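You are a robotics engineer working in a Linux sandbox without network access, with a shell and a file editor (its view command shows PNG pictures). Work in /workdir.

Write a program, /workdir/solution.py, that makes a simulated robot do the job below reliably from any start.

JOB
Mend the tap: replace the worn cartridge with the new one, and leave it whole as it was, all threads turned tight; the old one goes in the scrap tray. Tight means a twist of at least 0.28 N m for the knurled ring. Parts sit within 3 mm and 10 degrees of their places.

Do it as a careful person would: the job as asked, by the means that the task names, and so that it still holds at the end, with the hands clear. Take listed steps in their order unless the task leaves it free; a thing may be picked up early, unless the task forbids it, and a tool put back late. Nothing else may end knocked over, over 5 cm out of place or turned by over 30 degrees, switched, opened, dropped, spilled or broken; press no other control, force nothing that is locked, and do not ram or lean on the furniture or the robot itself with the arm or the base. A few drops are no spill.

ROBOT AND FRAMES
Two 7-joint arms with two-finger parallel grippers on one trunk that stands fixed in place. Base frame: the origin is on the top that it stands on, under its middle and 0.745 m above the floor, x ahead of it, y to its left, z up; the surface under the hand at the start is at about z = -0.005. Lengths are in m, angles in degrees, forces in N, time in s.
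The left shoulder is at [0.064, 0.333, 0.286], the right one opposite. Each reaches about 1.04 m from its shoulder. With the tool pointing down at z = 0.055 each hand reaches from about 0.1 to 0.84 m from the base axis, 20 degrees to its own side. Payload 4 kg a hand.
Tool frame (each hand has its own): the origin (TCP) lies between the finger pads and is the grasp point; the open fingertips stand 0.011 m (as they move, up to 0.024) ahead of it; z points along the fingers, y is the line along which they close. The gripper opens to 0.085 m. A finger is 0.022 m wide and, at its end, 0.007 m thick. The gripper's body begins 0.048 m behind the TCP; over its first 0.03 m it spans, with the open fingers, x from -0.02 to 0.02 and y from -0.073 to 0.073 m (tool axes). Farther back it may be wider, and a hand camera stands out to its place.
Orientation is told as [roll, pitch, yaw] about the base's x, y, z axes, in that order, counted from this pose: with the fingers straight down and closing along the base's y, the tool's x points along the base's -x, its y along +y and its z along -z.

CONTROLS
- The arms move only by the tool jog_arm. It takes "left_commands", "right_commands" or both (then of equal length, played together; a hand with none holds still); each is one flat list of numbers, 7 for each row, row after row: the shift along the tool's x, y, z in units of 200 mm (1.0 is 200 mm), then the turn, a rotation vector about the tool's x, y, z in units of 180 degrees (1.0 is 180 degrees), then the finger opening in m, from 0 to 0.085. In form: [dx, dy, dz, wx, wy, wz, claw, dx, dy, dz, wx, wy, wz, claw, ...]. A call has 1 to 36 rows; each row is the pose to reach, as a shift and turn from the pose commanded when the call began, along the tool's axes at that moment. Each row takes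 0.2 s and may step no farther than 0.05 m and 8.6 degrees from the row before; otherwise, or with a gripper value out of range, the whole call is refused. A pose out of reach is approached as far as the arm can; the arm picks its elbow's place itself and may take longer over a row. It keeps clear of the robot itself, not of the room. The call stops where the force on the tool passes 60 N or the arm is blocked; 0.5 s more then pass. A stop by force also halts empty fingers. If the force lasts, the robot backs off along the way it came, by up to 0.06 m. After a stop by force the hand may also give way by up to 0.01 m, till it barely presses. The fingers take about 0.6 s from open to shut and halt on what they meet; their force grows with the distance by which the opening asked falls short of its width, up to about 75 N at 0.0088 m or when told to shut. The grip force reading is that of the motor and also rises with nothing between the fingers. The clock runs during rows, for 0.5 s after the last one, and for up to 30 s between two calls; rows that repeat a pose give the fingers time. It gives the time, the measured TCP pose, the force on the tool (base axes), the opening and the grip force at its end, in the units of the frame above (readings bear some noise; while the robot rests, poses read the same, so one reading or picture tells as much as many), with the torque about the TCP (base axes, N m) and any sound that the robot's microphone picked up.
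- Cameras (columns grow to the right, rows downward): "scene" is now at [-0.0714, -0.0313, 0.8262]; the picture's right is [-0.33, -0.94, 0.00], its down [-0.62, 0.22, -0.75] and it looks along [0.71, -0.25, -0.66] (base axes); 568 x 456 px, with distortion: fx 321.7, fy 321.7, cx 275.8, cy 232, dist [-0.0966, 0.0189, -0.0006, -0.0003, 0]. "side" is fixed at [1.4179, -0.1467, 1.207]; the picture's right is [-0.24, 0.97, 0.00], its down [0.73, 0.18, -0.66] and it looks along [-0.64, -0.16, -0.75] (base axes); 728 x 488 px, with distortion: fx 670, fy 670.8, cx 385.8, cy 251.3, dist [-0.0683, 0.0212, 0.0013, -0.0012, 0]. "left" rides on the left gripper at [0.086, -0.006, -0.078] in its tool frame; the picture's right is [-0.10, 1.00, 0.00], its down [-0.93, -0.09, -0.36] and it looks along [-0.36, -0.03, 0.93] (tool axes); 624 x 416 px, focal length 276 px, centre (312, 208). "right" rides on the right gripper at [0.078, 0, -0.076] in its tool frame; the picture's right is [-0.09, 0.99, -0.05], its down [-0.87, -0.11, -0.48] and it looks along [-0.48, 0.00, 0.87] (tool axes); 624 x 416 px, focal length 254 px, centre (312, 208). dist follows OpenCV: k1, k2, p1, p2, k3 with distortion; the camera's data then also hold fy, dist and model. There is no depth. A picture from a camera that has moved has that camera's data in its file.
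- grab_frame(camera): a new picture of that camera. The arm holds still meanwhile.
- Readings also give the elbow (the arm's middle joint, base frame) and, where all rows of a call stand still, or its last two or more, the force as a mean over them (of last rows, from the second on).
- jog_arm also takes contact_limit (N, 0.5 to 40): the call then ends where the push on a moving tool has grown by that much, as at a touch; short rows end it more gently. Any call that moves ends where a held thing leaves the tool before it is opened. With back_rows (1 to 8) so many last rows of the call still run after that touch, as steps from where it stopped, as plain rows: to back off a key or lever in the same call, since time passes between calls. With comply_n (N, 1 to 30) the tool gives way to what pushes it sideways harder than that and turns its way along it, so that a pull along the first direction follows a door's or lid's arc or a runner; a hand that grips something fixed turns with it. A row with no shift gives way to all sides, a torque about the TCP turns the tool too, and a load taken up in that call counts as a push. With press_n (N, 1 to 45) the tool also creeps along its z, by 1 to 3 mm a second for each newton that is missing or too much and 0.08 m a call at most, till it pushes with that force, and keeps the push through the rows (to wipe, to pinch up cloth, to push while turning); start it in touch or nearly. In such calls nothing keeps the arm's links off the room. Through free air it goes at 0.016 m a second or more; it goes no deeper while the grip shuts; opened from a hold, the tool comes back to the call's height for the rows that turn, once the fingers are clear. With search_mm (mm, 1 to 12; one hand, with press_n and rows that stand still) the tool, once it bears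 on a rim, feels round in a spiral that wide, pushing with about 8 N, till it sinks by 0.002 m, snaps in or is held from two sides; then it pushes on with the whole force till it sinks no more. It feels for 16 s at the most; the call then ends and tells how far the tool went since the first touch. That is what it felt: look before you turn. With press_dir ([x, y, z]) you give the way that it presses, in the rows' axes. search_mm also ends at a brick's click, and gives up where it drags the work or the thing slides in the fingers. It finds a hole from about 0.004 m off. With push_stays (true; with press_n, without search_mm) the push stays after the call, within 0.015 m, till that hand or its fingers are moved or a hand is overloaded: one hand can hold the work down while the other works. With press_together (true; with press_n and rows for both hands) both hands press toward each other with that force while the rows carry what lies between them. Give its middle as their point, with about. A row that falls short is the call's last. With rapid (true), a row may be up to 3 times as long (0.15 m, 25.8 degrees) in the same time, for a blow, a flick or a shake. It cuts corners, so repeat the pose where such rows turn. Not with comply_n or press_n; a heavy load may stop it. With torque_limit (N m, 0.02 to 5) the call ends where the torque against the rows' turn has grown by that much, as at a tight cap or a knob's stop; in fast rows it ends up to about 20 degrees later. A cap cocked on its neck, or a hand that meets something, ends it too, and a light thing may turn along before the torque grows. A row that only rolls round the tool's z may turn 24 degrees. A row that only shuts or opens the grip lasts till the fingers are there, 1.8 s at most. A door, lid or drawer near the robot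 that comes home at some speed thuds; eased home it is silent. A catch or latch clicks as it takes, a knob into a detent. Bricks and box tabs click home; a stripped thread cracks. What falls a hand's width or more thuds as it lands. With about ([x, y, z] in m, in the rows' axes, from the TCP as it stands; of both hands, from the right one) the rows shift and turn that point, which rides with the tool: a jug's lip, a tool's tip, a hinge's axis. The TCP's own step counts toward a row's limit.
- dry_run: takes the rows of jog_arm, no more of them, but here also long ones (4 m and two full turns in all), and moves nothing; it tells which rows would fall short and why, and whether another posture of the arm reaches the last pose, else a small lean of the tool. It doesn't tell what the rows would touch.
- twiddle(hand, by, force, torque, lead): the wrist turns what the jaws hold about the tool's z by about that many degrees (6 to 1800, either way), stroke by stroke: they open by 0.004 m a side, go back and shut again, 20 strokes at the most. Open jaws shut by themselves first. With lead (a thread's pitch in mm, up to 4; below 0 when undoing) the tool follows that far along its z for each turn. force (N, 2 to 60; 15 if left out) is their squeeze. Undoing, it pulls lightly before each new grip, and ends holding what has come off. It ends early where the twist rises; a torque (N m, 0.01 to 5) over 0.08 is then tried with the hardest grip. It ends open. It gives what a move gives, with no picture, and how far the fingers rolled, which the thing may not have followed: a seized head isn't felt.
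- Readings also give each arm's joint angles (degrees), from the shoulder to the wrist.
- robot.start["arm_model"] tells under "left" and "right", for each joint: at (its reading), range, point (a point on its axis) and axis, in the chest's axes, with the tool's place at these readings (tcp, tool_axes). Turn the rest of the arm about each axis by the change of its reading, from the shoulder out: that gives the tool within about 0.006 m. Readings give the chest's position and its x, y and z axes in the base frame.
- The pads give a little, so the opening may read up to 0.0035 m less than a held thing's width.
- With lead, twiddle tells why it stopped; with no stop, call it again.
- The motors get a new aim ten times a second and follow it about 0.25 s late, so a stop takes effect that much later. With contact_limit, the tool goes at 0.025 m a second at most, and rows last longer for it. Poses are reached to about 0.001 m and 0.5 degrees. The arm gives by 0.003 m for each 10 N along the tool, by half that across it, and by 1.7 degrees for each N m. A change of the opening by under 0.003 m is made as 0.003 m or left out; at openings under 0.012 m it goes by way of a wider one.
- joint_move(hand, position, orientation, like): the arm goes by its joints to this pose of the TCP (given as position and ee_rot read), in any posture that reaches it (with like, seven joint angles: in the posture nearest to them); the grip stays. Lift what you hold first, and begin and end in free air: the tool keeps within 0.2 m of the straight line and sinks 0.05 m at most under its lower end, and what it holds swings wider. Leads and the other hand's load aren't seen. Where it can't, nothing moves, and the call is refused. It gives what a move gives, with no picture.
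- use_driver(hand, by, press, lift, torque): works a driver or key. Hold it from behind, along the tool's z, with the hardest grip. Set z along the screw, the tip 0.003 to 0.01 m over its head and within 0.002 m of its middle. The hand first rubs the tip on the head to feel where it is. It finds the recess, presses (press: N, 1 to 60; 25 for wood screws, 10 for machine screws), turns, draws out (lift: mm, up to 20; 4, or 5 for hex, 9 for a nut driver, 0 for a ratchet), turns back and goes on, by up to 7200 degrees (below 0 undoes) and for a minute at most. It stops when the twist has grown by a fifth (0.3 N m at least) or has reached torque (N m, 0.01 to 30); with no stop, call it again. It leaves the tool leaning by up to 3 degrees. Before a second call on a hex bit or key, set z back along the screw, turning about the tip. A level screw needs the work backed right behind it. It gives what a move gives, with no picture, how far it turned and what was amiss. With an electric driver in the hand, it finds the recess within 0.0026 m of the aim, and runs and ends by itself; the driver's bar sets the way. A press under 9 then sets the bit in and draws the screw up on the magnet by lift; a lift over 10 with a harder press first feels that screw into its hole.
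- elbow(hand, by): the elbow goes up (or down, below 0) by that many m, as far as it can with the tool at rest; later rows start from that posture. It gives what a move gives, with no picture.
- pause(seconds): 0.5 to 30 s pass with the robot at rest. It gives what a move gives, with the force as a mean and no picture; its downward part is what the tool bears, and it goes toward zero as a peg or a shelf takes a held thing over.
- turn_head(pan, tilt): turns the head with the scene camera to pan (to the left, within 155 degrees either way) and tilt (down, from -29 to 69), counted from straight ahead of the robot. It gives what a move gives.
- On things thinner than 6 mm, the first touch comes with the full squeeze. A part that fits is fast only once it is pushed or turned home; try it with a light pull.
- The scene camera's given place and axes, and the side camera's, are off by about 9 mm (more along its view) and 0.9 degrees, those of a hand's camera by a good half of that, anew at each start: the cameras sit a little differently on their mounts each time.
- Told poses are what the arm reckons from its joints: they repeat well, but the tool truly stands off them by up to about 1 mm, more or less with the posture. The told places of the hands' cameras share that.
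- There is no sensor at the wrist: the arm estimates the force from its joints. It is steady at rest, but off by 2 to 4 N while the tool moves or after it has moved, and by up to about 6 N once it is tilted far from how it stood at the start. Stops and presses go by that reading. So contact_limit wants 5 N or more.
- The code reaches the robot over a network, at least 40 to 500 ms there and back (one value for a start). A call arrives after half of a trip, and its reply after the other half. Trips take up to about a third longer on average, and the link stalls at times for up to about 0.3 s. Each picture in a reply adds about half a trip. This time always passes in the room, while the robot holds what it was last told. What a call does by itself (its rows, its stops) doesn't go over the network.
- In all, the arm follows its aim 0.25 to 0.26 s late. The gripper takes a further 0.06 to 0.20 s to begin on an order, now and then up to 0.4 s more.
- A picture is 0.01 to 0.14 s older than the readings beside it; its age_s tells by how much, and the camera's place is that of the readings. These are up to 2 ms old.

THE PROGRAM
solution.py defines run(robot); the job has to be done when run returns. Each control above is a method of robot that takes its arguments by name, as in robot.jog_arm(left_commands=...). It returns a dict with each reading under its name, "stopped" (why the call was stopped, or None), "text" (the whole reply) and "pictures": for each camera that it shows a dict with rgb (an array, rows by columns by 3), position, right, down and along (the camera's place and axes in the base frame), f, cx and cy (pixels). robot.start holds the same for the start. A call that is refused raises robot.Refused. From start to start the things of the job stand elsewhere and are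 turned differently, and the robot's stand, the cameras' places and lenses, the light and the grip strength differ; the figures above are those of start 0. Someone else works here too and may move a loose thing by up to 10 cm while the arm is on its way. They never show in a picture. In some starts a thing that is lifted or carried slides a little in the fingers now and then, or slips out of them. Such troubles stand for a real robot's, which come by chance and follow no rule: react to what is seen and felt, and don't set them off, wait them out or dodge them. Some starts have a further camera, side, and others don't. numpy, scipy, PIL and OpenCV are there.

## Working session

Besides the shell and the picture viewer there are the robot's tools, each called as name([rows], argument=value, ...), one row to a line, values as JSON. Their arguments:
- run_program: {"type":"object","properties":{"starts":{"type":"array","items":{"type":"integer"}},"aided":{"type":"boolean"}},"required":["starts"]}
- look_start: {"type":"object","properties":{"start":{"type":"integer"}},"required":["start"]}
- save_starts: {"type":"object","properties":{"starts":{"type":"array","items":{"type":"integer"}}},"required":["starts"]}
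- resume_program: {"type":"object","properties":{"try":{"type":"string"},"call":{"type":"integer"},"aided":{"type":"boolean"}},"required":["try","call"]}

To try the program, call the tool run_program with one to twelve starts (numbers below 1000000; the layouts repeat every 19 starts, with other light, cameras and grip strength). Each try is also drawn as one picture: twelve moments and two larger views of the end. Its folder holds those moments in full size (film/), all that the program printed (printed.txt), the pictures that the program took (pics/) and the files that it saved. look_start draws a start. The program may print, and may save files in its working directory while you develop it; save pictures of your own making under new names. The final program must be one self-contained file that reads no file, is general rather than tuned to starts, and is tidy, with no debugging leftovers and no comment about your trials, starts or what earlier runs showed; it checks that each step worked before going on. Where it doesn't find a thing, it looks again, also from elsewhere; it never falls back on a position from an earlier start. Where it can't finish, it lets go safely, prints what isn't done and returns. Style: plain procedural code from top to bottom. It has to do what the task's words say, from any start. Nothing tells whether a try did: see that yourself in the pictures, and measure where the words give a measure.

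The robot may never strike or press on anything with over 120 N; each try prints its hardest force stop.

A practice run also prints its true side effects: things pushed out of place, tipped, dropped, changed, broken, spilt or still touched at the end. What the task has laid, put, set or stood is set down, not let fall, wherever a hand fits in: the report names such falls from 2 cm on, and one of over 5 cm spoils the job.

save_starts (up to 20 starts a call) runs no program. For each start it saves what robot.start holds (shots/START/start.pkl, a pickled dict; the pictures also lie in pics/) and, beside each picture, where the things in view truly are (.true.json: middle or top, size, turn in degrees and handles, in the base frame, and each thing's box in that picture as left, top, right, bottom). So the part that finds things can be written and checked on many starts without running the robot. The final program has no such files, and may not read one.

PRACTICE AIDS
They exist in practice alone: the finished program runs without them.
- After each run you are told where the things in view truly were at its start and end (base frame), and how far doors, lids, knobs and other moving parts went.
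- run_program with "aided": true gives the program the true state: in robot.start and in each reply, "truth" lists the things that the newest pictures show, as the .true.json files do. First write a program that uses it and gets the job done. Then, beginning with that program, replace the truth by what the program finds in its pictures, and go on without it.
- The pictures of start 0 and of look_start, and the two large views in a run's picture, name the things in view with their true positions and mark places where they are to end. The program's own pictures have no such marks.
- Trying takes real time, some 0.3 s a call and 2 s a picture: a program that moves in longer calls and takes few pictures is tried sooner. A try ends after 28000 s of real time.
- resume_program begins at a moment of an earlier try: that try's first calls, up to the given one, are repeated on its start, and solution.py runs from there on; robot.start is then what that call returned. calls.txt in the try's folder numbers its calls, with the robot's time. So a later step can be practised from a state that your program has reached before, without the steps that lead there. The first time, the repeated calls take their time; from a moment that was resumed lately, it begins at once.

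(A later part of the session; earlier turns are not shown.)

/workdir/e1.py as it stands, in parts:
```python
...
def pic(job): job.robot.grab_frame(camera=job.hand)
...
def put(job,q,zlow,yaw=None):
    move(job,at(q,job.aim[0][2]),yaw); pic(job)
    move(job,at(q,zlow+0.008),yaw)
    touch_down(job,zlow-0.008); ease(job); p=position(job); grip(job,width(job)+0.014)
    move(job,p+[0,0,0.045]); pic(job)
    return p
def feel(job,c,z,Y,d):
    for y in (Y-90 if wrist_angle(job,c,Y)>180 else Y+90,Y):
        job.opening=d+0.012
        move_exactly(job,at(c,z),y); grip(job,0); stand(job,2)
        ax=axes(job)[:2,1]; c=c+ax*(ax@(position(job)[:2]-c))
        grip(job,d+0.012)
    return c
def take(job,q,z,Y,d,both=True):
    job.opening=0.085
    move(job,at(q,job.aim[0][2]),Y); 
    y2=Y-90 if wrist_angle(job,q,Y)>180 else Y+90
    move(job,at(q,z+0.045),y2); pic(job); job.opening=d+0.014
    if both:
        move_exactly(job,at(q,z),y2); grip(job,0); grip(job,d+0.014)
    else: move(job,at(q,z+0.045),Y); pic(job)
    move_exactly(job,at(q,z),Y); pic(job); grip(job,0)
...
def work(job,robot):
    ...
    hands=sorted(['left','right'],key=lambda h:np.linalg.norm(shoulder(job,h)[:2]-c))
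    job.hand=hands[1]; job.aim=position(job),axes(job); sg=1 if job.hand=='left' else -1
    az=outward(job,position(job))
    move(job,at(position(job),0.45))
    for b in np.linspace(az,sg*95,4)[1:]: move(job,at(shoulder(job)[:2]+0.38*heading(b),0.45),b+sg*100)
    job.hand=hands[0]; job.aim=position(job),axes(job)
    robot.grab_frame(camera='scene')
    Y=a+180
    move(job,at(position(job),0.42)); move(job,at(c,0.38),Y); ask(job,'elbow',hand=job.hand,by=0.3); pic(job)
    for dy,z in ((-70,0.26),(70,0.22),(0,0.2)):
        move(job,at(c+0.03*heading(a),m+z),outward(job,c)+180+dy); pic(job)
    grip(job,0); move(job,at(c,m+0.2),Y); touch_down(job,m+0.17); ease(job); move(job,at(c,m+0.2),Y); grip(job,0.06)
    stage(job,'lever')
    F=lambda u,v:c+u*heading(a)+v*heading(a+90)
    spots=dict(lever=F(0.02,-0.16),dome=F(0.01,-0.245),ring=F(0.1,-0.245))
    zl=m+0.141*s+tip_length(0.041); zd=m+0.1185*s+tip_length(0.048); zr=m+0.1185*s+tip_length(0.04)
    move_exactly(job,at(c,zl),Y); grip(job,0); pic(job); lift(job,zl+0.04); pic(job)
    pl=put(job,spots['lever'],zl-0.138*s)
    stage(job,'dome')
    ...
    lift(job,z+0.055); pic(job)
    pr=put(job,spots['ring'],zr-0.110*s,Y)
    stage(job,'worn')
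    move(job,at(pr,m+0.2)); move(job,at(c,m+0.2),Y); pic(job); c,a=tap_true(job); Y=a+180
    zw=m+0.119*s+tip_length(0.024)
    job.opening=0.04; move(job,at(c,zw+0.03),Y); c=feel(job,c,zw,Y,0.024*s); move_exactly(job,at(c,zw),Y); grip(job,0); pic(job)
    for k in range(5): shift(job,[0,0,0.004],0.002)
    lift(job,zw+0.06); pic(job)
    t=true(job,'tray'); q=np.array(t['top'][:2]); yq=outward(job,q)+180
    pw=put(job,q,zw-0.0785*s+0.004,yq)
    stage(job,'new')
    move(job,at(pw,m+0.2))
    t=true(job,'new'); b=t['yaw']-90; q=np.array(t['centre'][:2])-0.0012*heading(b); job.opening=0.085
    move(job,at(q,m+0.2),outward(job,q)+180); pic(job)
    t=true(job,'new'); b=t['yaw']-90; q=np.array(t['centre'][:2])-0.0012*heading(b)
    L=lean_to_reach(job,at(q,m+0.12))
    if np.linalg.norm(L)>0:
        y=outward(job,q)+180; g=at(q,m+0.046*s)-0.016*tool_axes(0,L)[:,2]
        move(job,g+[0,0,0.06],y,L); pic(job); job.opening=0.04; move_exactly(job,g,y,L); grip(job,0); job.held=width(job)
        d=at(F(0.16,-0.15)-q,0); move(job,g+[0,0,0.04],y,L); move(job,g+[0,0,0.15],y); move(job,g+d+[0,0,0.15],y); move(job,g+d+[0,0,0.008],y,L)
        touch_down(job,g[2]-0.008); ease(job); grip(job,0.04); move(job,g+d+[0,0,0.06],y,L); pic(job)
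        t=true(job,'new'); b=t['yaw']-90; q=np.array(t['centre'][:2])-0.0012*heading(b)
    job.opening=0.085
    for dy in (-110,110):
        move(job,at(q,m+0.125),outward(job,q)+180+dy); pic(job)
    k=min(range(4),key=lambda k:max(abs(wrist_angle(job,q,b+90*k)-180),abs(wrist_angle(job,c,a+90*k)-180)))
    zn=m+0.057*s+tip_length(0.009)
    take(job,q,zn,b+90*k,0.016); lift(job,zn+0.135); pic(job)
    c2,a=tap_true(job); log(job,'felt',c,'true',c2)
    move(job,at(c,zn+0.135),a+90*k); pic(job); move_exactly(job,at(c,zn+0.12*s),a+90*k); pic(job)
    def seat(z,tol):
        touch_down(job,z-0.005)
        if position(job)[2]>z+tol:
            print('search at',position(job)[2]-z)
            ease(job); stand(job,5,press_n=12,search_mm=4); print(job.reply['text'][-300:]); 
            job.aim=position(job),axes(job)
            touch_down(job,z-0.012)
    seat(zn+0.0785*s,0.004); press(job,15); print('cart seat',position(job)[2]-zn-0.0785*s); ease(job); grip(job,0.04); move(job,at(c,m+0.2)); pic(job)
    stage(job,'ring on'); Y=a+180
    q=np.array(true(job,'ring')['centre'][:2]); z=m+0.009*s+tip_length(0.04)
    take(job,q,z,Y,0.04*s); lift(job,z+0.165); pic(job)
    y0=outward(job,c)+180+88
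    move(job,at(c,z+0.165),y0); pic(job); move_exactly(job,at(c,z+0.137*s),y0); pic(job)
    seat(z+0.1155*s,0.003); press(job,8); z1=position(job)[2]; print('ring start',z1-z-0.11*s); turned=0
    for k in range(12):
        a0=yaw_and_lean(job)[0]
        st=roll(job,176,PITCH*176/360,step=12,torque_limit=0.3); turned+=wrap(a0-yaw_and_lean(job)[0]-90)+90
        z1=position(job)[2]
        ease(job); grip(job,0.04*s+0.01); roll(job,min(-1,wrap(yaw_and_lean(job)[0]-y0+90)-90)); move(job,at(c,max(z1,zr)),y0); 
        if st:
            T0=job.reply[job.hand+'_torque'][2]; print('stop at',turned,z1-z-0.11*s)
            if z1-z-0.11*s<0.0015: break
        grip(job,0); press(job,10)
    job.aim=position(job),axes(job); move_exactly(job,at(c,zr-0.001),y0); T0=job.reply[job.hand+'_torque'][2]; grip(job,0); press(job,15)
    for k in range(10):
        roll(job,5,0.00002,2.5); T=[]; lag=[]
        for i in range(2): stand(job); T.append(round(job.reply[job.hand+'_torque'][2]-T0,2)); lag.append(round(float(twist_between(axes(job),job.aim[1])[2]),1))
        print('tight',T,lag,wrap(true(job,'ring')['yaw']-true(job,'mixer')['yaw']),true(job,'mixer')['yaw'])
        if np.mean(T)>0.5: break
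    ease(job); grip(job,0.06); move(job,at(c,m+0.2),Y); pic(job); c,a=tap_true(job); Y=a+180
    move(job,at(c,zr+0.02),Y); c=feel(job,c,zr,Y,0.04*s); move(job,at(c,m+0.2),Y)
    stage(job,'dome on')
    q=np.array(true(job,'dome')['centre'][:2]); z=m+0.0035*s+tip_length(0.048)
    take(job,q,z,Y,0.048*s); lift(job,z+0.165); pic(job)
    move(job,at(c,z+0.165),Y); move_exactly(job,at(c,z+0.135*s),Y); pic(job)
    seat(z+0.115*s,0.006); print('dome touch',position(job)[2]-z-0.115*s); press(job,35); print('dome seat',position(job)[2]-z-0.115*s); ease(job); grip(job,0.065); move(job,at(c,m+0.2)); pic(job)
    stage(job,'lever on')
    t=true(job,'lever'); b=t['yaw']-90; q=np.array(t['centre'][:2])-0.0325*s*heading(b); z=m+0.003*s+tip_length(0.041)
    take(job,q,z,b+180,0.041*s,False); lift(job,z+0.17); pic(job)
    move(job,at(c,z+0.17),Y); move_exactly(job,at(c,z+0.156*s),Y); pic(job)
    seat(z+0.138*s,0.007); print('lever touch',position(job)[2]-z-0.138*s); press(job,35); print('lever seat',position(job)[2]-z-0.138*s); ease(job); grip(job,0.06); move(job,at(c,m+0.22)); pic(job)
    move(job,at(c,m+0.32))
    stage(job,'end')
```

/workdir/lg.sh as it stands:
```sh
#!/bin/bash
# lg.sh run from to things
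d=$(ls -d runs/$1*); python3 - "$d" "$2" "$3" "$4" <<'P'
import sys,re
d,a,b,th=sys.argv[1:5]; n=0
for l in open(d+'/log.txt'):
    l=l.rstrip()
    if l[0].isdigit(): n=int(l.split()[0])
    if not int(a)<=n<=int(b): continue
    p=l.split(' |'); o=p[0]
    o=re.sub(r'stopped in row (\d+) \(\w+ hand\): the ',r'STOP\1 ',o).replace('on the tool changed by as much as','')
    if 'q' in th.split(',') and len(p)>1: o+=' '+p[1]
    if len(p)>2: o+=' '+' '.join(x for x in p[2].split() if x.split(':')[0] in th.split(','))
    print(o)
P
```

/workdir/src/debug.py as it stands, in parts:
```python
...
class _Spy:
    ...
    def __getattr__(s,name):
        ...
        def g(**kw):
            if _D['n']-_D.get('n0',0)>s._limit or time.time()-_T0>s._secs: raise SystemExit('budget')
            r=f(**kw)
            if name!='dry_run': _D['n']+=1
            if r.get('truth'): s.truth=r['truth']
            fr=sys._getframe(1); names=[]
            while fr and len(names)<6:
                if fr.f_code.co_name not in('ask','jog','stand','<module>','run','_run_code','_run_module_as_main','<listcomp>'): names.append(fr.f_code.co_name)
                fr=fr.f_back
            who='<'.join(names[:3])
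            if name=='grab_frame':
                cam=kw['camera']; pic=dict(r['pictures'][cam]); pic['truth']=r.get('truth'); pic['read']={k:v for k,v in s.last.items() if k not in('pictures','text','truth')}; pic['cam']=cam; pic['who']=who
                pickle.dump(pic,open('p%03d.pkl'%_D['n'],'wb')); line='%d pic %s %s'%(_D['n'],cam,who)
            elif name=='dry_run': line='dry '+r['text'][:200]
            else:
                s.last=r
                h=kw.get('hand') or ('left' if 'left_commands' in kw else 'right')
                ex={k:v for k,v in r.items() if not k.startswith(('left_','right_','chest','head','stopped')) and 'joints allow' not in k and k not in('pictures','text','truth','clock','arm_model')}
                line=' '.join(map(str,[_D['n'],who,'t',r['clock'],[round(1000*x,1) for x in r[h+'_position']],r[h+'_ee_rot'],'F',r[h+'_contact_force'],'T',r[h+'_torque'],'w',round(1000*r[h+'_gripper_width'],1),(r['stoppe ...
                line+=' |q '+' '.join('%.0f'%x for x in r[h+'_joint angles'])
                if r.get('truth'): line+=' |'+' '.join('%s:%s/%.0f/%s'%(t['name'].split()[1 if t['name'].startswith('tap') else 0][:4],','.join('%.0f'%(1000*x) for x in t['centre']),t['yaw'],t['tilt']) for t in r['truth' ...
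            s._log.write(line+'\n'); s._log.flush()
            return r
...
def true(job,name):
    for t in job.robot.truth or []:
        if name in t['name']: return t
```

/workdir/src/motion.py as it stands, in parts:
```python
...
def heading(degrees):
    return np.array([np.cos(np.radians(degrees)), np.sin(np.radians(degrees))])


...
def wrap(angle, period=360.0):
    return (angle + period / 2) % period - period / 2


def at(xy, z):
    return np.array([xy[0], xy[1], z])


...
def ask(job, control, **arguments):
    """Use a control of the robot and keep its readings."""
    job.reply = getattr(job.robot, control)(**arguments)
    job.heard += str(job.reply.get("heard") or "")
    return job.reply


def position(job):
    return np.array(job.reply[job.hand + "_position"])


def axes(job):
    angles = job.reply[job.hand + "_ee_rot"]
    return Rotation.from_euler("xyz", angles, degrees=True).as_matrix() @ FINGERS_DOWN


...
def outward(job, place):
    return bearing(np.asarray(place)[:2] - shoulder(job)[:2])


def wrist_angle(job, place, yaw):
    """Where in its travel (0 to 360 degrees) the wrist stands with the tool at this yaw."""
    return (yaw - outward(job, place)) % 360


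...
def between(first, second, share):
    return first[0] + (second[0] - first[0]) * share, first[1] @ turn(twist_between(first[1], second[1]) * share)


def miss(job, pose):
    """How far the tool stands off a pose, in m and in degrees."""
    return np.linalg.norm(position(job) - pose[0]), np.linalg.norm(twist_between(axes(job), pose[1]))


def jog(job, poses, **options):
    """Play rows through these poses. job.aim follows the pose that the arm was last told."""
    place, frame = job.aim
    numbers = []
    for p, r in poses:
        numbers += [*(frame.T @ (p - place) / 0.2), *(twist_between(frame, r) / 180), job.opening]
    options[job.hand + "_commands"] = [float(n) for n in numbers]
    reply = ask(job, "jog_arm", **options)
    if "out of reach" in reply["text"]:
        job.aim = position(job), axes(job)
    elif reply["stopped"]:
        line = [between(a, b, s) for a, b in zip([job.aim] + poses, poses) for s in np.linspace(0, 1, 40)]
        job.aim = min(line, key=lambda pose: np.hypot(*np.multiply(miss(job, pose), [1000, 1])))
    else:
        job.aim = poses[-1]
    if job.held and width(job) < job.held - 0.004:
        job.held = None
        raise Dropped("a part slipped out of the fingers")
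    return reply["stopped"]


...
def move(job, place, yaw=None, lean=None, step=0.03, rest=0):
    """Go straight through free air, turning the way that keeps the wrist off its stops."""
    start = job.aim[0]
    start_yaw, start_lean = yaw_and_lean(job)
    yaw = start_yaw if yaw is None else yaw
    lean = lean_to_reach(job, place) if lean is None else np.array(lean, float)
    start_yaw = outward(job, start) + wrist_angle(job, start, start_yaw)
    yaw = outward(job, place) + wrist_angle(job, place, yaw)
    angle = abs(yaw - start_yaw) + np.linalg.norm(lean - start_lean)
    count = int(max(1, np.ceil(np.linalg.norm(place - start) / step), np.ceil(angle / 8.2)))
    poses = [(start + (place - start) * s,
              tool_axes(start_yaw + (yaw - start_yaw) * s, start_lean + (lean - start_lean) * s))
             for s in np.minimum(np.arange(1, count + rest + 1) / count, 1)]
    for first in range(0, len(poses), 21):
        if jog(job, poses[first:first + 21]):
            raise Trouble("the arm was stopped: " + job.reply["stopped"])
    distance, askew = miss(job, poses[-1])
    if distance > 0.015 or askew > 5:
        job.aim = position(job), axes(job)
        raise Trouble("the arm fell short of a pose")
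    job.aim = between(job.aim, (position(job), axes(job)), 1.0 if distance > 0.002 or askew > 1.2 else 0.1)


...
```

run_program(starts=[0,7,11,16], aided=true)

```text
start 0: the program ran to its end; ended at 484 s after 339 calls; force stops 1, the hardest at 70 N; side effects: none; picture: runs/019_start0/film.png
truly, at the start (base frame, m): new cartridge middle [0.829, -0.392, 0.038], turned -100.0 degrees; chrome dome middle [0.607, -0.399, 0.127], turned 46.0 degrees; tap lever middle [0.63, -0.421, 0.154], turned 46.0 degrees; scrap tray top [0.767, -0.267, 0.006], turned 38.0 degrees; tap leaflet middle [0.436, -0.155, 0.131], turned 56.0 degrees
truly, at the end (base frame, m): new cartridge middle [0.608, -0.4, 0.117], turned 52.0 degrees; knurled ring middle [0.607, -0.399, 0.122], turned -26.0 degrees; chrome dome middle [0.443, -0.581, 0.013], turned 46.0 degrees; tap lever middle [0.533, -0.55, 0.017], turned 46.0 degrees; worn cartridge middle [0.771, -0.267, 0.042], turned 95.0 degrees; scrap tray top [0.767, -0.267, 0.006], turned 38.0 degrees; mixer tap middle [0.633, -0.423, 0.06], turned 46.0 degrees; tap repair board middle [0.635, -0.439, -0.001], turned 51.0 degrees; tap leaflet middle [0.436, -0.155, 0.131], turned 56.0 degrees; scrap tray middle [0.767, -0.267, 0.013], turned 38.0 degrees
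STAGE lever 22 35.7 
STAGE dome 39 54.6 pop
STAGE ring 59 78.2 pop
turned 880
STAGE worn 116 169.9 
STAGE new 154 217.8 
search at 0.03315830674907275
he first touch: [0.0003, 0.0007, -0.0307]
chest position: [-0.0002, 0.0, 0.2857]
chest axes: [[1.0, 0.0, 0.0], [0.0, 1.0, 0.0], [0.0, 0.0, 1.0]]
head pan, tilt: [-19.5, 41.0]
stopped in row 5 (right hand): it sank and bears again, or is held from two sides; the commanded pose is now the measured one
cart seat 0.0006583067490727595
STAGE ring on 209 301.9 
ring start 0.00413828171198756
stop at 738.8991452991453 0.0017382817119875466
stop at 746.7213675213675 0.014938281711987564
stop at 787.0358974358974 0.01983828171198755
stop at 793.3538461538461 0.025238281711987567
stop at 818.0239316239316 0.03343828171198755
stop at 1026.5162393162393 0.033338281711987564
TROUBLE the arm was stopped: stopped in row 4 (right hand): the force on the tool passed its limit at 70 N (the readings are from after the stop); the commanded pose is now the measured one 332

start 7: the program ran to its end; ended at 482 s after 294 calls; force stops 1, the hardest at 96 N; side effects: none; picture: runs/019_start7/film.png
truly, at the start (base frame, m): new cartridge middle [0.417, 0.47, 0.041], turned 71.0 degrees; chrome dome middle [0.405, 0.245, 0.125], turned 123.0 degrees; tap lever middle [0.43, 0.261, 0.15], turned 123.0 degrees; scrap tray top [0.223, 0.402, 0.01], turned -120.0 degrees; tap leaflet middle [0.264, 0.022, 0.128], turned 130.0 degrees; mixer tap middle [0.432, 0.263, 0.061], turned 123.0 degrees; scrap tray middle [0.223, 0.402, 0.017], turned -120.0 degrees; tap repair board middle [0.463, 0.262, 0.003], turned 132.0 degrees
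truly, at the end (base frame, m): new cartridge middle [0.406, 0.246, 0.115], turned 117.0 degrees; knurled ring middle [0.405, 0.245, 0.12], turned 94.0 degrees; chrome dome middle [0.547, 0.045, 0.016], turned 123.0 degrees; tap lever middle [0.534, 0.138, 0.02], turned 123.0 degrees; worn cartridge middle [0.209, 0.397, 0.044], turned 114.0 degrees; scrap tray top [0.223, 0.402, 0.01], turned -120.0 degrees; mixer tap middle [0.432, 0.263, 0.061], turned 123.0 degrees; tap repair board middle [0.464, 0.262, 0.003], turned 132.0 degrees; tap leaflet middle [0.264, 0.022, 0.128], turned 130.0 degrees; scrap tray middle [0.223, 0.402, 0.017], turned -120.0 degrees
STAGE lever 22 41.8 
STAGE dome 37 61.3 pop
STAGE ring 56 88.5 pop
turned 880
STAGE worn 109 182.8 
STAGE new 141 229.2 
cart seat 8.263107339710751e-05
STAGE ring on 174 288.8 
ring start 0.0037707141444199843
stop at 815.9179487179488 0.002370714144419972
stop at 824.9435897435898 0.013070714144419987
stop at 844.1982905982907 0.015770714144419967
stop at 892.0341880341881 0.018970714144419976
stop at 901.3606837606839 0.02177071414441996
stop at 912.4923076923078 0.02477071414441996
stop at 976.574358974359 0.03107071414441999
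TROUBLE the arm was stopped: stopped in row 3 (left hand): the force on the tool passed its limit at 96 N (the readings are from after the stop); the commanded pose is now the measured one 287

start 11: the program ran to its end; ended at 585 s after 355 calls; force stops 0; side effects: none; picture: runs/019_start11/film.png
truly, at the start (base frame, m): new cartridge middle [0.626, -0.351, 0.037], turned 28.0 degrees; chrome dome middle [0.353, -0.412, 0.129], turned 46.0 degrees; tap lever middle [0.377, -0.435, 0.157], turned 46.0 degrees; scrap tray top [0.515, -0.238, 0.004], turned 47.0 degrees; tap leaflet middle [0.283, -0.109, 0.129], turned 42.0 degrees; mixer tap middle [0.379, -0.437, 0.059], turned 46.0 degrees; scrap tray middle [0.515, -0.238, 0.011], turned 47.0 degrees; tap repair board middle [0.395, -0.47, -0.003], turned 37.0 degrees
truly, at the end (base frame, m): new cartridge middle [0.353, -0.413, 0.119], turned 47.0 degrees; chrome dome middle [0.352, -0.412, 0.129], turned 46.0 degrees; tap lever middle [0.376, -0.435, 0.157], turned 46.0 degrees; worn cartridge middle [0.517, -0.237, 0.041], turned 101.0 degrees; scrap tray top [0.515, -0.238, 0.004], turned 47.0 degrees; mixer tap middle [0.378, -0.437, 0.059], turned 46.0 degrees; tap repair board middle [0.395, -0.47, -0.003], turned 37.0 degrees; tap leaflet middle [0.283, -0.109, 0.129], turned 42.0 degrees; scrap tray middle [0.515, -0.238, 0.011], turned 47.0 degrees
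STAGE lever 22 39.3 
STAGE dome 39 61.1 pop
STAGE ring 57 87.2 pop
turned 1056
STAGE worn 123 203.5 
STAGE new 159 256.3 
cart seat -0.0005245761338100868
STAGE ring on 194 317.6 
ring start 0.005649993423699276
stop at 1218.1606837606837 -0.0003500065763007293
tight [0.14, 0.18] [0.6, 0.5] 73.0 46.0
tight [-0.01, 0.06] [-0.0, -0.0] 73.0 46.0
tight [0.5, 0.35] [1.3, 1.1] 73.0 46.0
tight [0.76, 0.49] [1.4, 1.3] 71.0 46.0
STAGE dome on 300 499.8 
dome touch 0.0009217526361936512
dome seat -0.0006782473638063391
STAGE lever on 328 544.8 snap
lever touch 0.001162687014212127
lever seat -0.003237312985787888
STAGE end 355 584.9 snap

start 16: the program ran to its end; ended at 24 s after 14 calls; force stops 0; side effects: none; picture: runs/019_start16/film.png
truly, at the start (base frame, m): new cartridge middle [0.343, 0.23, 0.038], turned 81.0 degrees; chrome dome middle [0.436, 0.253, 0.129], turned 117.0 degrees; tap lever middle [0.466, 0.268, 0.157], turned 117.0 degrees; scrap tray top [0.336, 0.45, 0.005], turned 19.0 degrees; tap leaflet middle [0.212, 0.058, 0.131], turned 115.0 degrees; mixer tap middle [0.468, 0.269, 0.06], turned 117.0 degrees; scrap tray middle [0.336, 0.45, 0.012], turned 19.0 degrees; tap repair board middle [0.477, 0.255, -0.002], turned 126.0 degrees
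truly, at the end (base frame, m): new cartridge middle [0.343, 0.23, 0.038], turned 81.0 degrees; chrome dome middle [0.436, 0.253, 0.129], turned 117.0 degrees; tap lever middle [0.466, 0.268, 0.157], turned 117.0 degrees; scrap tray top [0.336, 0.45, 0.005], turned 19.0 degrees; mixer tap middle [0.468, 0.269, 0.06], turned 117.0 degrees; tap repair board middle [0.477, 0.255, -0.002], turned 126.0 degrees; scrap tray middle [0.336, 0.45, 0.012], turned 19.0 degrees; tap leaflet middle [0.212, 0.058, 0.131], turned 115.0 degrees
TROUBLE the arm fell short of a pose 7
```

```bash
cd /workdir; ls -la --time-style=full-iso runs/019_start*/log.txt; ./lg.sh 019_start16 1 10 q | cut -c1-250; ./lg.sh 019_start7 215 245 knur,q | cut -c1-220
```

```text
-rw-r--r-- 1 agent agent 84062 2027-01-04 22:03:03.250237870 +0000 runs/019_start0/log.txt
-rw-r--r-- 1 agent agent 86211 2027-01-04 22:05:37.946630885 +0000 runs/019_start11/log.txt
-rw-r--r-- 1 agent agent  2367 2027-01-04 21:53:45.953172224 +0000 runs/019_start16/log.txt
-rw-r--r-- 1 agent agent 70916 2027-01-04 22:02:51.380750923 +0000 runs/019_start7/log.txt
1 move<work t 1.4 [370.4 61.8 449.9] [0.1 -0.1 0.1] F [-0.4 -0.1 -0.7] T [-0.07 -0.07 -0.07] w 85.3   q 50 29 -3 41 2 110 128 
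2 move<work t 5.0 [439.7 -312.5 449.8] [0.0 0.0 -97.2] F [0.2 -0.3 0.2] T [0.0 0.01 -0.04] w 85.3   q 22 10 25 70 -4 101 85 
3 move<work t 8.8 [323.9 -603.4 450.9] [0.0 0.0 -146.2] F [-0.2 0.3 1.6] T [-0.12 -0.02 0.0] w 85.3   q -11 11 46 70 -8 102 89 
4 move<work t 12.1 [26.6 -707.6 449.6] [0.0 0.0 165.0] F [-0.2 0.7 -0.1] T [-0.16 -0.05 -0.11] w 85.3   q -47 15 68 71 -14 103 96 
5 pic scene work
6 move<work t 13.8 [313.3 336.9 419.6] [0.2 0.0 0.0] F [1.8 0.5 1.5] T [-0.13 0.3 0.09] w 85.3   q 87 -26 53 95 21 101 147 
7 move<work t 16.5 [365.4 300.3 402.0] [0.0 -0.3 -65.6] F [0.6 2.3 0.2] T [-0.33 -0.05 -0.18] w 85.3  {'left hand out of reach approached as far as the arm can': 'row 9 (row 9: joint 6 7 at its end (1 is at the shoulder); short by 0.007 m and 7.0 deg
8 grip t 17.6 [365.2 300.5 401.8] [0.0 -0.2 -65.5] F [0.4 2.1 0.0] T [-0.3 -0.08 -0.18] w 85.3   q 131 -50 51 92 42 118 175 
9 pic left pic
10 move t 20.4 [365.3 300.7 219.7] [0.0 0.0 -65.5] F [0.2 0.6 2.2] T [-0.1 -0.13 -0.04] w 85.3   q 131 -64 62 119 54 99 166 
215 grip<work t 363.6 [404.8 244.7 145.6] [0.0 0.0 78.4] F [-0.3 1.6 -0.3] T [-0.31 -0.16 0.14] w 47.7   q 141 -62 82 119 62 83 22 knur:405,245,121/26/0
216 roll<work t 367.0 [405.1 244.7 145.0] [0.1 0.1 -105.8] F [-0.3 0.7 -1.6] T [-0.22 -0.01 0.04] w 47.7   q 149 -29 123 119 33 49 -120 knur:405,245,121/26/0
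217 move<work t 368.0 [405.1 244.7 144.9] [0.1 0.1 -105.7] F [-0.2 0.7 -1.5] T [-0.26 0.01 -0.04] w 47.7   q 149 -29 123 119 33 49 -120 knur:405,245,121/26/0
218 grip<work t 369.7 [404.7 244.9 145.1] [0.0 0.1 -105.7] F [-0.1 -0.1 0.1] T [-0.02 0.07 0.04] w 39.3   q 149 -29 123 119 32 50 -120 knur:405,245,121/26/0
219 shift<press<work t 370.9 [404.7 244.9 145.1] [0.0 0.1 -105.7] F [-2.6 1.0 11.0] T [-0.05 0.15 0.03] w 39.3   q 149 -29 123 119 33 50 -120 knur:405,245,121/26/0
220 roll<work t 376.3 [404.5 244.0 144.3] [0.0 0.1 78.3] F [-2.9 -0.7 9.1] T [0.02 0.13 0.0] w 39.3   q 141 -61 84 119 61 81 23 knur:405,245,120/-150/0
221 shift<ease<work t 377.3 [404.5 244.1 144.3] [0.0 0.1 78.3] F [-0.8 -2.6 -0.7] T [0.0 0.09 0.01] w 39.3   q 141 -61 84 119 61 81 23 knur:405,245,120/-150/0
222 grip<work t 378.5 [405.0 245.4 144.6] [0.0 0.1 78.3] F [-0.2 -0.7 -1.6] T [-0.01 -0.25 0.03] w 48.0   q 141 -61 84 119 61 81 23 knur:405,245,120/-151/0
223 roll<work t 381.9 [404.7 244.5 144.8] [0.2 0.3 -105.7] F [-0.8 -0.1 -1.0] T [-0.13 -0.02 0.04] w 48.0   q 151 -28 125 119 31 48 -118 knur:405,245,120/-151/0
224 move<work t 382.8 [404.9 244.5 144.4] [0.1 0.2 -105.9] F [-0.1 -0.6 0.2] T [-0.08 0.0 0.02] w 48.0   q 150 -28 125 119 31 48 -118 knur:405,245,120/-151/0
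225 grip<work t 384.7 [404.7 244.6 144.6] [0.1 0.2 -105.9] F [-0.2 -0.6 0.1] T [-0.07 0.01 0.04] w 39.3   q 150 -28 125 119 31 48 -118 knur:405,245,120/-151/0
226 shift<press<work t 385.9 [404.7 244.6 144.5] [0.1 0.2 -105.9] F [-2.0 0.0 8.1] T [-0.08 0.07 0.04] w 39.3   q 150 -28 125 119 31 49 -118 knur:405,245,120/-151/0
227 roll<work t 389.9 [404.8 244.2 144.2] [0.1 0.2 142.3] F [-0.8 0.0 -0.7] T [-0.15 0.01 0.13] w 39.3 STOP10 torque grew by the amount asked; the com  q 140 -47 97 119 53 66 -31 knur:405,245,120/98/0
228 shift<ease<work t 390.9 [404.8 244.2 144.2] [0.1 0.2 142.3] F [1.4 -0.9 -12.9] T [-0.13 -0.01 0.14] w 39.3   q 140 -47 97 119 53 66 -31 knur:405,245,120/98/0
229 grip<work t 392.6 [404.9 244.2 144.3] [0.1 0.2 142.3] F [-0.5 0.5 -1.3] T [-0.14 0.05 0.17] w 48.0   q 140 -47 97 119 53 66 -31 knur:405,245,120/98/0
230 roll<work t 394.9 [404.6 244.2 149.1] [0.2 -0.1 -105.7] F [-0.1 -0.7 -1.3] T [-0.01 -0.04 0.1] w 48.0   q 151 -27 126 118 29 48 -116 knur:405,245,120/98/0
231 move<work t 395.9 [404.4 244.2 148.9] [0.2 -0.1 -106.1] F [-0.2 -0.5 -1.1] T [-0.03 -0.06 0.12] w 48.0   q 151 -27 126 118 29 48 -116 knur:405,245,120/98/0
232 grip<work t 397.8 [404.8 243.5 152.0] [0.2 0.0 -105.9] F [-2.4 0.6 10.2] T [-0.35 0.06 0.03] w 21.6   q 150 -27 126 118 29 49 -116 knur:405,245,120/98/0
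233 roll<work t 399.0 [404.8 243.6 154.9] [0.6 0.0 -115.0] F [-2.0 -0.9 8.7] T [-0.43 -0.23 -0.21] w 10.8 STOP3 torque grew by the amount asked; the comm  q 149 -27 123 118 30 50 -108 knur:405,245,120/94/0
234 shift<ease<work t 400.3 [404.8 243.6 155.0] [0.6 0.0 -115.0] F [1.8 -2.4 -7.9] T [-0.39 -0.25 -0.24] w 10.8   q 149 -27 123 118 30 50 -108 knur:405,245,120/94/0
235 grip<work t 402.1 [404.8 243.6 154.9] [0.5 0.0 -115.1] F [-1.4 -0.4 -0.2] T [-0.32 -0.21 0.01] w 47.7   q 149 -27 123 118 30 50 -108 knur:405,245,120/94/0
236 roll<work t 403.1 [404.2 244.2 157.9] [0.5 0.0 -105.1] F [0.5 0.4 -1.0] T [0.07 0.11 0.1] w 47.7   q 150 -26 125 118 28 49 -115 knur:405,245,120/94/0
237 move<work t 404.1 [404.3 244.3 157.8] [0.4 0.0 -105.2] F [0.5 0.4 -1.0] T [0.07 0.11 0.09] w 47.7   q 150 -26 125 118 28 49 -115 knur:405,245,120/94/0
238 grip<work t 405.5 [404.4 245.3 158.0] [0.2 0.3 -105.1] F [-1.1 0.0 -0.9] T [0.03 -0.13 -0.03] w 11.1   q 150 -26 126 118 28 50 -115 knur:405,245,120/94/0
239 shift<press<work t 406.9 [404.9 245.3 157.8] [-0.1 0.2 -105.1] F [-2.5 0.9 9.4] T [0.26 0.15 0.12] w 11.1   q 150 -26 126 118 28 50 -115 knur:405,245,120/94/0
240 roll<work t 408.3 [404.5 244.8 157.6] [0.0 0.4 -124.6] F [0.8 0.6 0.2] T [-0.46 0.15 0.01] w 10.5 STOP4 torque grew by the amount asked; the comm  q 147 -28 120 118 32 52 -101 knur:405,245,120/94/0
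241 shift<ease<work t 409.3 [404.1 244.9 158.5] [0.0 0.3 -124.7] F [1.3 0.3 -10.2] T [-0.4 0.1 0.03] w 10.5   q 147 -28 119 118 32 52 -101 knur:405,245,120/94/0
242 grip<work t 411.1 [404.7 244.5 158.6] [0.0 0.4 -124.6] F [-0.1 1.8 -0.1] T [-0.37 -0.05 0.03] w 48.0   q 147 -28 119 118 32 52 -101 knur:405,245,120/94/0
243 roll<work t 412.2 [404.8 245.1 161.8] [-0.1 0.4 -105.7] F [0.3 1.8 -0.6] T [-0.3 0.15 0.04] w 48.3   q 150 -25 126 117 27 51 -114 knur:405,245,120/94/0
244 move<work t 413.2 [404.7 245.1 161.6] [-0.1 0.4 -106.0] F [0.2 1.8 -0.5] T [-0.29 0.15 0.03] w 48.3   q 150 -25 126 117 27 51 -114 knur:405,245,120/94/0
245 grip<work t 414.6 [404.6 245.1 161.6] [-0.1 0.4 -106.0] F [-0.2 1.7 -0.8] T [-0.28 0.18 0.04] w 11.7   q 150 -25 126 117 27 51 -114 knur:405,245,120/94/0
```

```bash
cd /workdir && grep -h "stopped" runs/019_start11/calls.txt | head -3; head -c 600 runs/019_start11/calls.txt; python3 - <<'E'
s=open('src/motion.py').read()
s=s.replace('''    if "out of reach" in reply["text"]:
        job.aim = position(job), axes(job)
    elif reply["stopped"]:
        line = [between(a, b, s) for a, b in zip([job.aim] + poses, poses) for s in np.linspace(0, 1, 40)]
        job.aim = min(line, key=lambda pose: np.hypot(*np.multiply(miss(job, pose), [1000, 1])))
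''','''    if "out of reach" in reply["text"] or "now the measured one" in reply["text"]:
        job.aim = position(job), axes(job)
    elif reply["stopped"]:
        line = [between(a, b, s) for a, b in zip([job.aim] + poses, poses) for s in np.linspace(0, 1, 40)]
        job.aim = min(line, key=lambda pose: np.hypot(*np.multiply(miss(job, pose), [1000, 1])))
''')
s=s.replace('''    start_yaw = outward(job, start) + wrist_angle(job, start, start_yaw)
''','''    by_joint = outward(job, start) + 180 - job.reply[job.hand + "_joint angles"][6]
    start_yaw = by_joint + wrap(start_yaw - by_joint)
''')
open('src/motion.py','w').write(s)
s=open('src/debug.py').read()
s=s.replace("(r['stopped'] or '')[:75]","(r['stopped'] or '')[:60]+('(M)' if 'now the measured one' in r['text'] else '')")
open('src/debug.py','w').write(s)
import pickle
p=pickle.load(open('runs/019_start11/'+sorted(f for f in __import__('os').listdir('runs/019_start11') if f.endswith('.pkl'))[2],'rb'))
print({k:v for k,v in p.items() if k not in('rgb','truth','read')})
for t in p['truth']: print(t)
E
grep -h -o "stopped in row.\{0,100\}" runs/0*/printed.txt | sed 's/row [0-9]*//' | sort | uniq -c | sort -rn | head -8
for r in 019_start0 019_start7 019_start11; do grep -A22 "STAGE worn" runs/$r/log.txt | grep " shift<work" | cut -c1-100; done
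```

```text
1 1.7 s jog_arm
2 5.2 s jog_arm
3 8.3 s jog_arm
4 11.3 s jog_arm
5 11.6 s grab_frame
6 12.7 s jog_arm
7 16.8 s jog_arm
8 17.9 s elbow
9 18.1 s grab_frame
10 20.9 s jog_arm
11 21.2 s grab_frame
12 26.4 s jog_arm
13 26.7 s grab_frame
14 29.4 s jog_arm
15 29.6 s grab_frame
16 31.3 s jog_arm
17 32.8 s jog_arm
18 34.8 s jog_arm
19 35.8 s jog_arm
20 37.0 s jog_arm
21 37.9 s jog_arm
22 39.3 s jog_arm
23 41.0 s jog_arm
24 42.6 s jog_arm
25 44.1 s jog_arm
26 45.8 s jog_arm
27 46.1 s grab_frame
28 49.0 s jog_arm
29 50.1 s jog_arm
30 50.4 s grab_frame
31 52.6 s jog_arm
32 52.9 s grab_frame
33 54.9 s jog_{'position': array([ 0.3882, -0.5108,  0.3395]), 'right': array([-0.9869, -0.1553, -0.0425]), 'down': array([-0.1585,  0.8902,  0.4273]), 'along': array([-0.0286,  0.4284, -0.9032]), 'f': 258.7, 'cx': 312.0, 'cy': 208.0, 'age_s': 0.098, 'cam': 'right', 'who': 'pic<work'}
{'name': 'new cartridge', 'centre': [0.626, -0.351, 0.037], 'size': [0.036, 0.039, 0.074], 'yaw': 28.0, 'tilt': 0, 'foot_top_z': [0.0, 0.074]}
{'name': 'chrome dome', 'centre': [0.353, -0.412, 0.129], 'size': [0.05, 0.05, 0.021], 'yaw': 46.0, 'tilt': 0, 'foot_top_z': [0.119, 0.14]}
{'name': 'tap lever', 'centre': [0.377, -0.435, 0.157], 'size': [0.043, 0.11, 0.029], 'yaw': 46.0, 'tilt': 0, 'foot_top_z': [0.142, 0.172]}
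{'name': 'scrap tray', 'top': [0.515, -0.238, 0.004], 'size': [0.107, 0.084], 'yaw': 47.0}
{'name': 'mixer tap', 'centre': [0.379, -0.437, 0.059], 'size': [0.206, 0.175, 0.119], 'yaw': 46.0, 'tilt': 0, 'foot_top_z': [0.0, 0.119]}
{'name': 'tap repair board', 'centre': [0.395, -0.47, -0.003], 'size': [0.663, 0.332, 0.007], 'yaw': 37.0, 'tilt': 0, 'foot_top_z': [-0.007, 0.0]}
{'name': 'scrap tray', 'centre': [0.515, -0.238, 0.011], 'size': [0.113, 0.09, 0.021], 'yaw': 47.0, 'tilt': 0, 'foot_top_z': [0.0, 0.021]}
{'name': 'tap leaflet', 'centre': [0.283, -0.109, 0.129], 'size': [0.429, 0.197, 0.271], 'yaw': 42.0, 'tilt': 0, 'foot_top_z': [-0.007, 0.264]}
      2 stopped in  (right hand): the force on the tool changed by as much as was asked; the commanded pose now lies 
      2 stopped in  (right hand): it sank and bears again, or is held from two sides; the commanded pose is now the m
      2 stopped in  (right hand)': "the force on the tool changed by as much as was asked; the commanded pose now lie
      1 stopped in  (right hand): the force on the tool passed its limit at 70 N (the readings are from after the sto
      1 stopped in  (right hand): the force on the tool changed by as much as was asked; the  [('mixe' [0.45 -0.016 
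      1 stopped in  (right hand): the force on the tool changed by as much as was asked; the   [('knur' [0.476 -0.274
      1 stopped in  (left hand): the force on the tool passed its limit at 96 N (the readings are from after the stop
138 shift<work t 200.6 [607.2 -398.5 144.7] [0.4 0.1 137.3] F [0.0 0.4 -11.1] T [-0.23 -0.26 -0.02] 
125 shift<work t 208.9 [404.2 244.5 146.7] [0.1 0.1 -147.1] F [-1.3 1.2 -3.2] T [-0.16 -0.32 0.27] w
126 shift<work t 210.1 [404.3 244.7 151.0] [0.1 0.2 -147.1] F [-0.1 1.8 -3.0] T [-0.28 0.08 0.04] w 
127 shift<work t 211.3 [404.1 245.1 155.1] [0.1 0.2 -147.0] F [0.4 0.9 -2.6] T [-0.26 -0.1 0.02] w 2
128 shift<work t 212.5 [404.1 244.9 159.5] [0.1 0.2 -147.0] F [0.2 -0.4 -2.9] T [-0.1 -0.03 0.09] w 
129 shift<work t 213.7 [404.1 245.0 162.3] [0.1 0.2 -147.1] F [-1.2 2.1 -3.0] T [-0.34 -0.08 0.05] w
143 shift<work t 237.0 [351.6 -411.1 150.0] [-0.1 -0.1 136.2] F [0.1 -1.0 -3.8] T [0.2 -0.13 -0.01] 
144 shift<work t 238.2 [351.7 -411.2 153.9] [-0.1 -0.1 136.3] F [0.0 0.2 -4.4] T [0.05 0.11 0.05] w 
145 shift<work t 239.3 [351.6 -411.2 158.1] [-0.1 -0.1 136.3] F [0.4 -0.3 -4.2] T [-0.01 -0.17 -0.09
```

```bash
cd /workdir && python3 - <<'E'
s=open('e1.py').read()
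s=s.replace("for dy,z in ((-70,0.26),(70,0.22),(0,0.2)):","for dy,z in ((-110,0.27),(110,0.215),(0,0.21)):")
s=s.replace("move(job,at(c+0.03*heading(a),m+z),outward(job,c)+180+dy); pic(job)","y=outward(job,c)+180+dy; move(job,at(c+0.037*heading(a)+0.03*heading(y),m+z),y); pic(job)")
s=s.replace('''def take(job,q,z,Y,d,both=True):
    job.opening=0.085
    move(job,at(q,job.aim[0][2]),Y); 
    y2=Y-90 if wrist_angle(job,q,Y)>180 else Y+90
    move(job,at(q,z+0.045),y2); pic(job); job.opening=d+0.014
''','''def take(job,q,z,Y,d,both=True,name=None):
    job.opening=0.085; q0=np.array(true(job,name)['centre'][:2])
    move(job,at(q,0.24),Y); pic(job)
    y2=Y-90 if wrist_angle(job,q,Y)>180 else Y+90
    if name!='new': move(job,at(q+0.05*heading(Y),z+0.1),Y); pic(job)
    for k in range(2):
        q1=np.array(true(job,name)['centre'][:2])
        if np.linalg.norm(q1-q0)>0.002: print('MOVED',name,q1-q0,_D['n']); q=q+q1-q0; q0=q1; move(job,at(job.aim[0],0.16)); move(job,at(q,0.16))
        elif k: break
        move(job,at(q,z+0.06),y2); pic(job)
    job.opening=d+0.014
''')
s=s.replace("take(job,q,zn,b+90*k,0.016)","take(job,q,zn,b+90*k,0.016,name='new')").replace("take(job,q,z,Y,0.04*s)","take(job,q,z,Y,0.04*s,name='ring')").replace("take(job,q,z,Y,0.048*s)","take(job,q,z,Y,0.048*s,name='dome')").replace("take(job,q,z,b+180,0.041*s,False)","take(job,q,z,b+180,0.041*s,False,name='lever')")
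s=s.replace('''    for dy in (-110,110):
        move(job,at(q,m+0.125),outward(job,q)+180+dy); pic(job)
''','''    for dy in (-45,45):
        y=outward(job,q)+180+dy; move(job,at(q+0.075*heading(y),m+0.155),y); pic(job)
    t=true(job,'new'); b=t['yaw']-90; q=np.array(t['centre'][:2])-0.0012*heading(b)
''')
s=s.replace("move(job,at(c,max(z1,zr)),y0); ","move(job,at(c,zr),y0); ")
s=s.replace("            if z1-z-0.11*s<0.0015: break\n","            if turned>500: break\n")
s=s.replace("    t=true(job,'tray'); q=","    t=true(job,'tray'); q=np.array(t['top'][:2]); move(job,at(q,job.aim[0][2]),outward(job,q)+180); pic(job)\n    t=true(job,'tray'); q=")
s=s.replace("pw=put(job,q,zw-0.0785*s+0.004,yq)","pw=put(job,q,zw-0.0785*s+0.004,yq); move(job,at(pw,m+0.2)); ask(job,'elbow',hand=job.hand,by=0.3); job.aim=position(job),axes(job)")
s=s.replace("ask(job,'elbow',hand=job.hand,by=0.3); pic(job)","ask(job,'elbow',hand=job.hand,by=0.3); job.aim=position(job),axes(job); pic(job)")
s=s.replace("    move(job,at(c,zr+0.02),Y); c=feel(job,c,zr,Y,0.04*s); move(job,at(c,m+0.2),Y)\n","")
open('e1.py','w').write(s)
E
cat src/motion.py src/debug.py e1.py > solution.py; python3 -c "import solution"
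```

```text
(no output)
```

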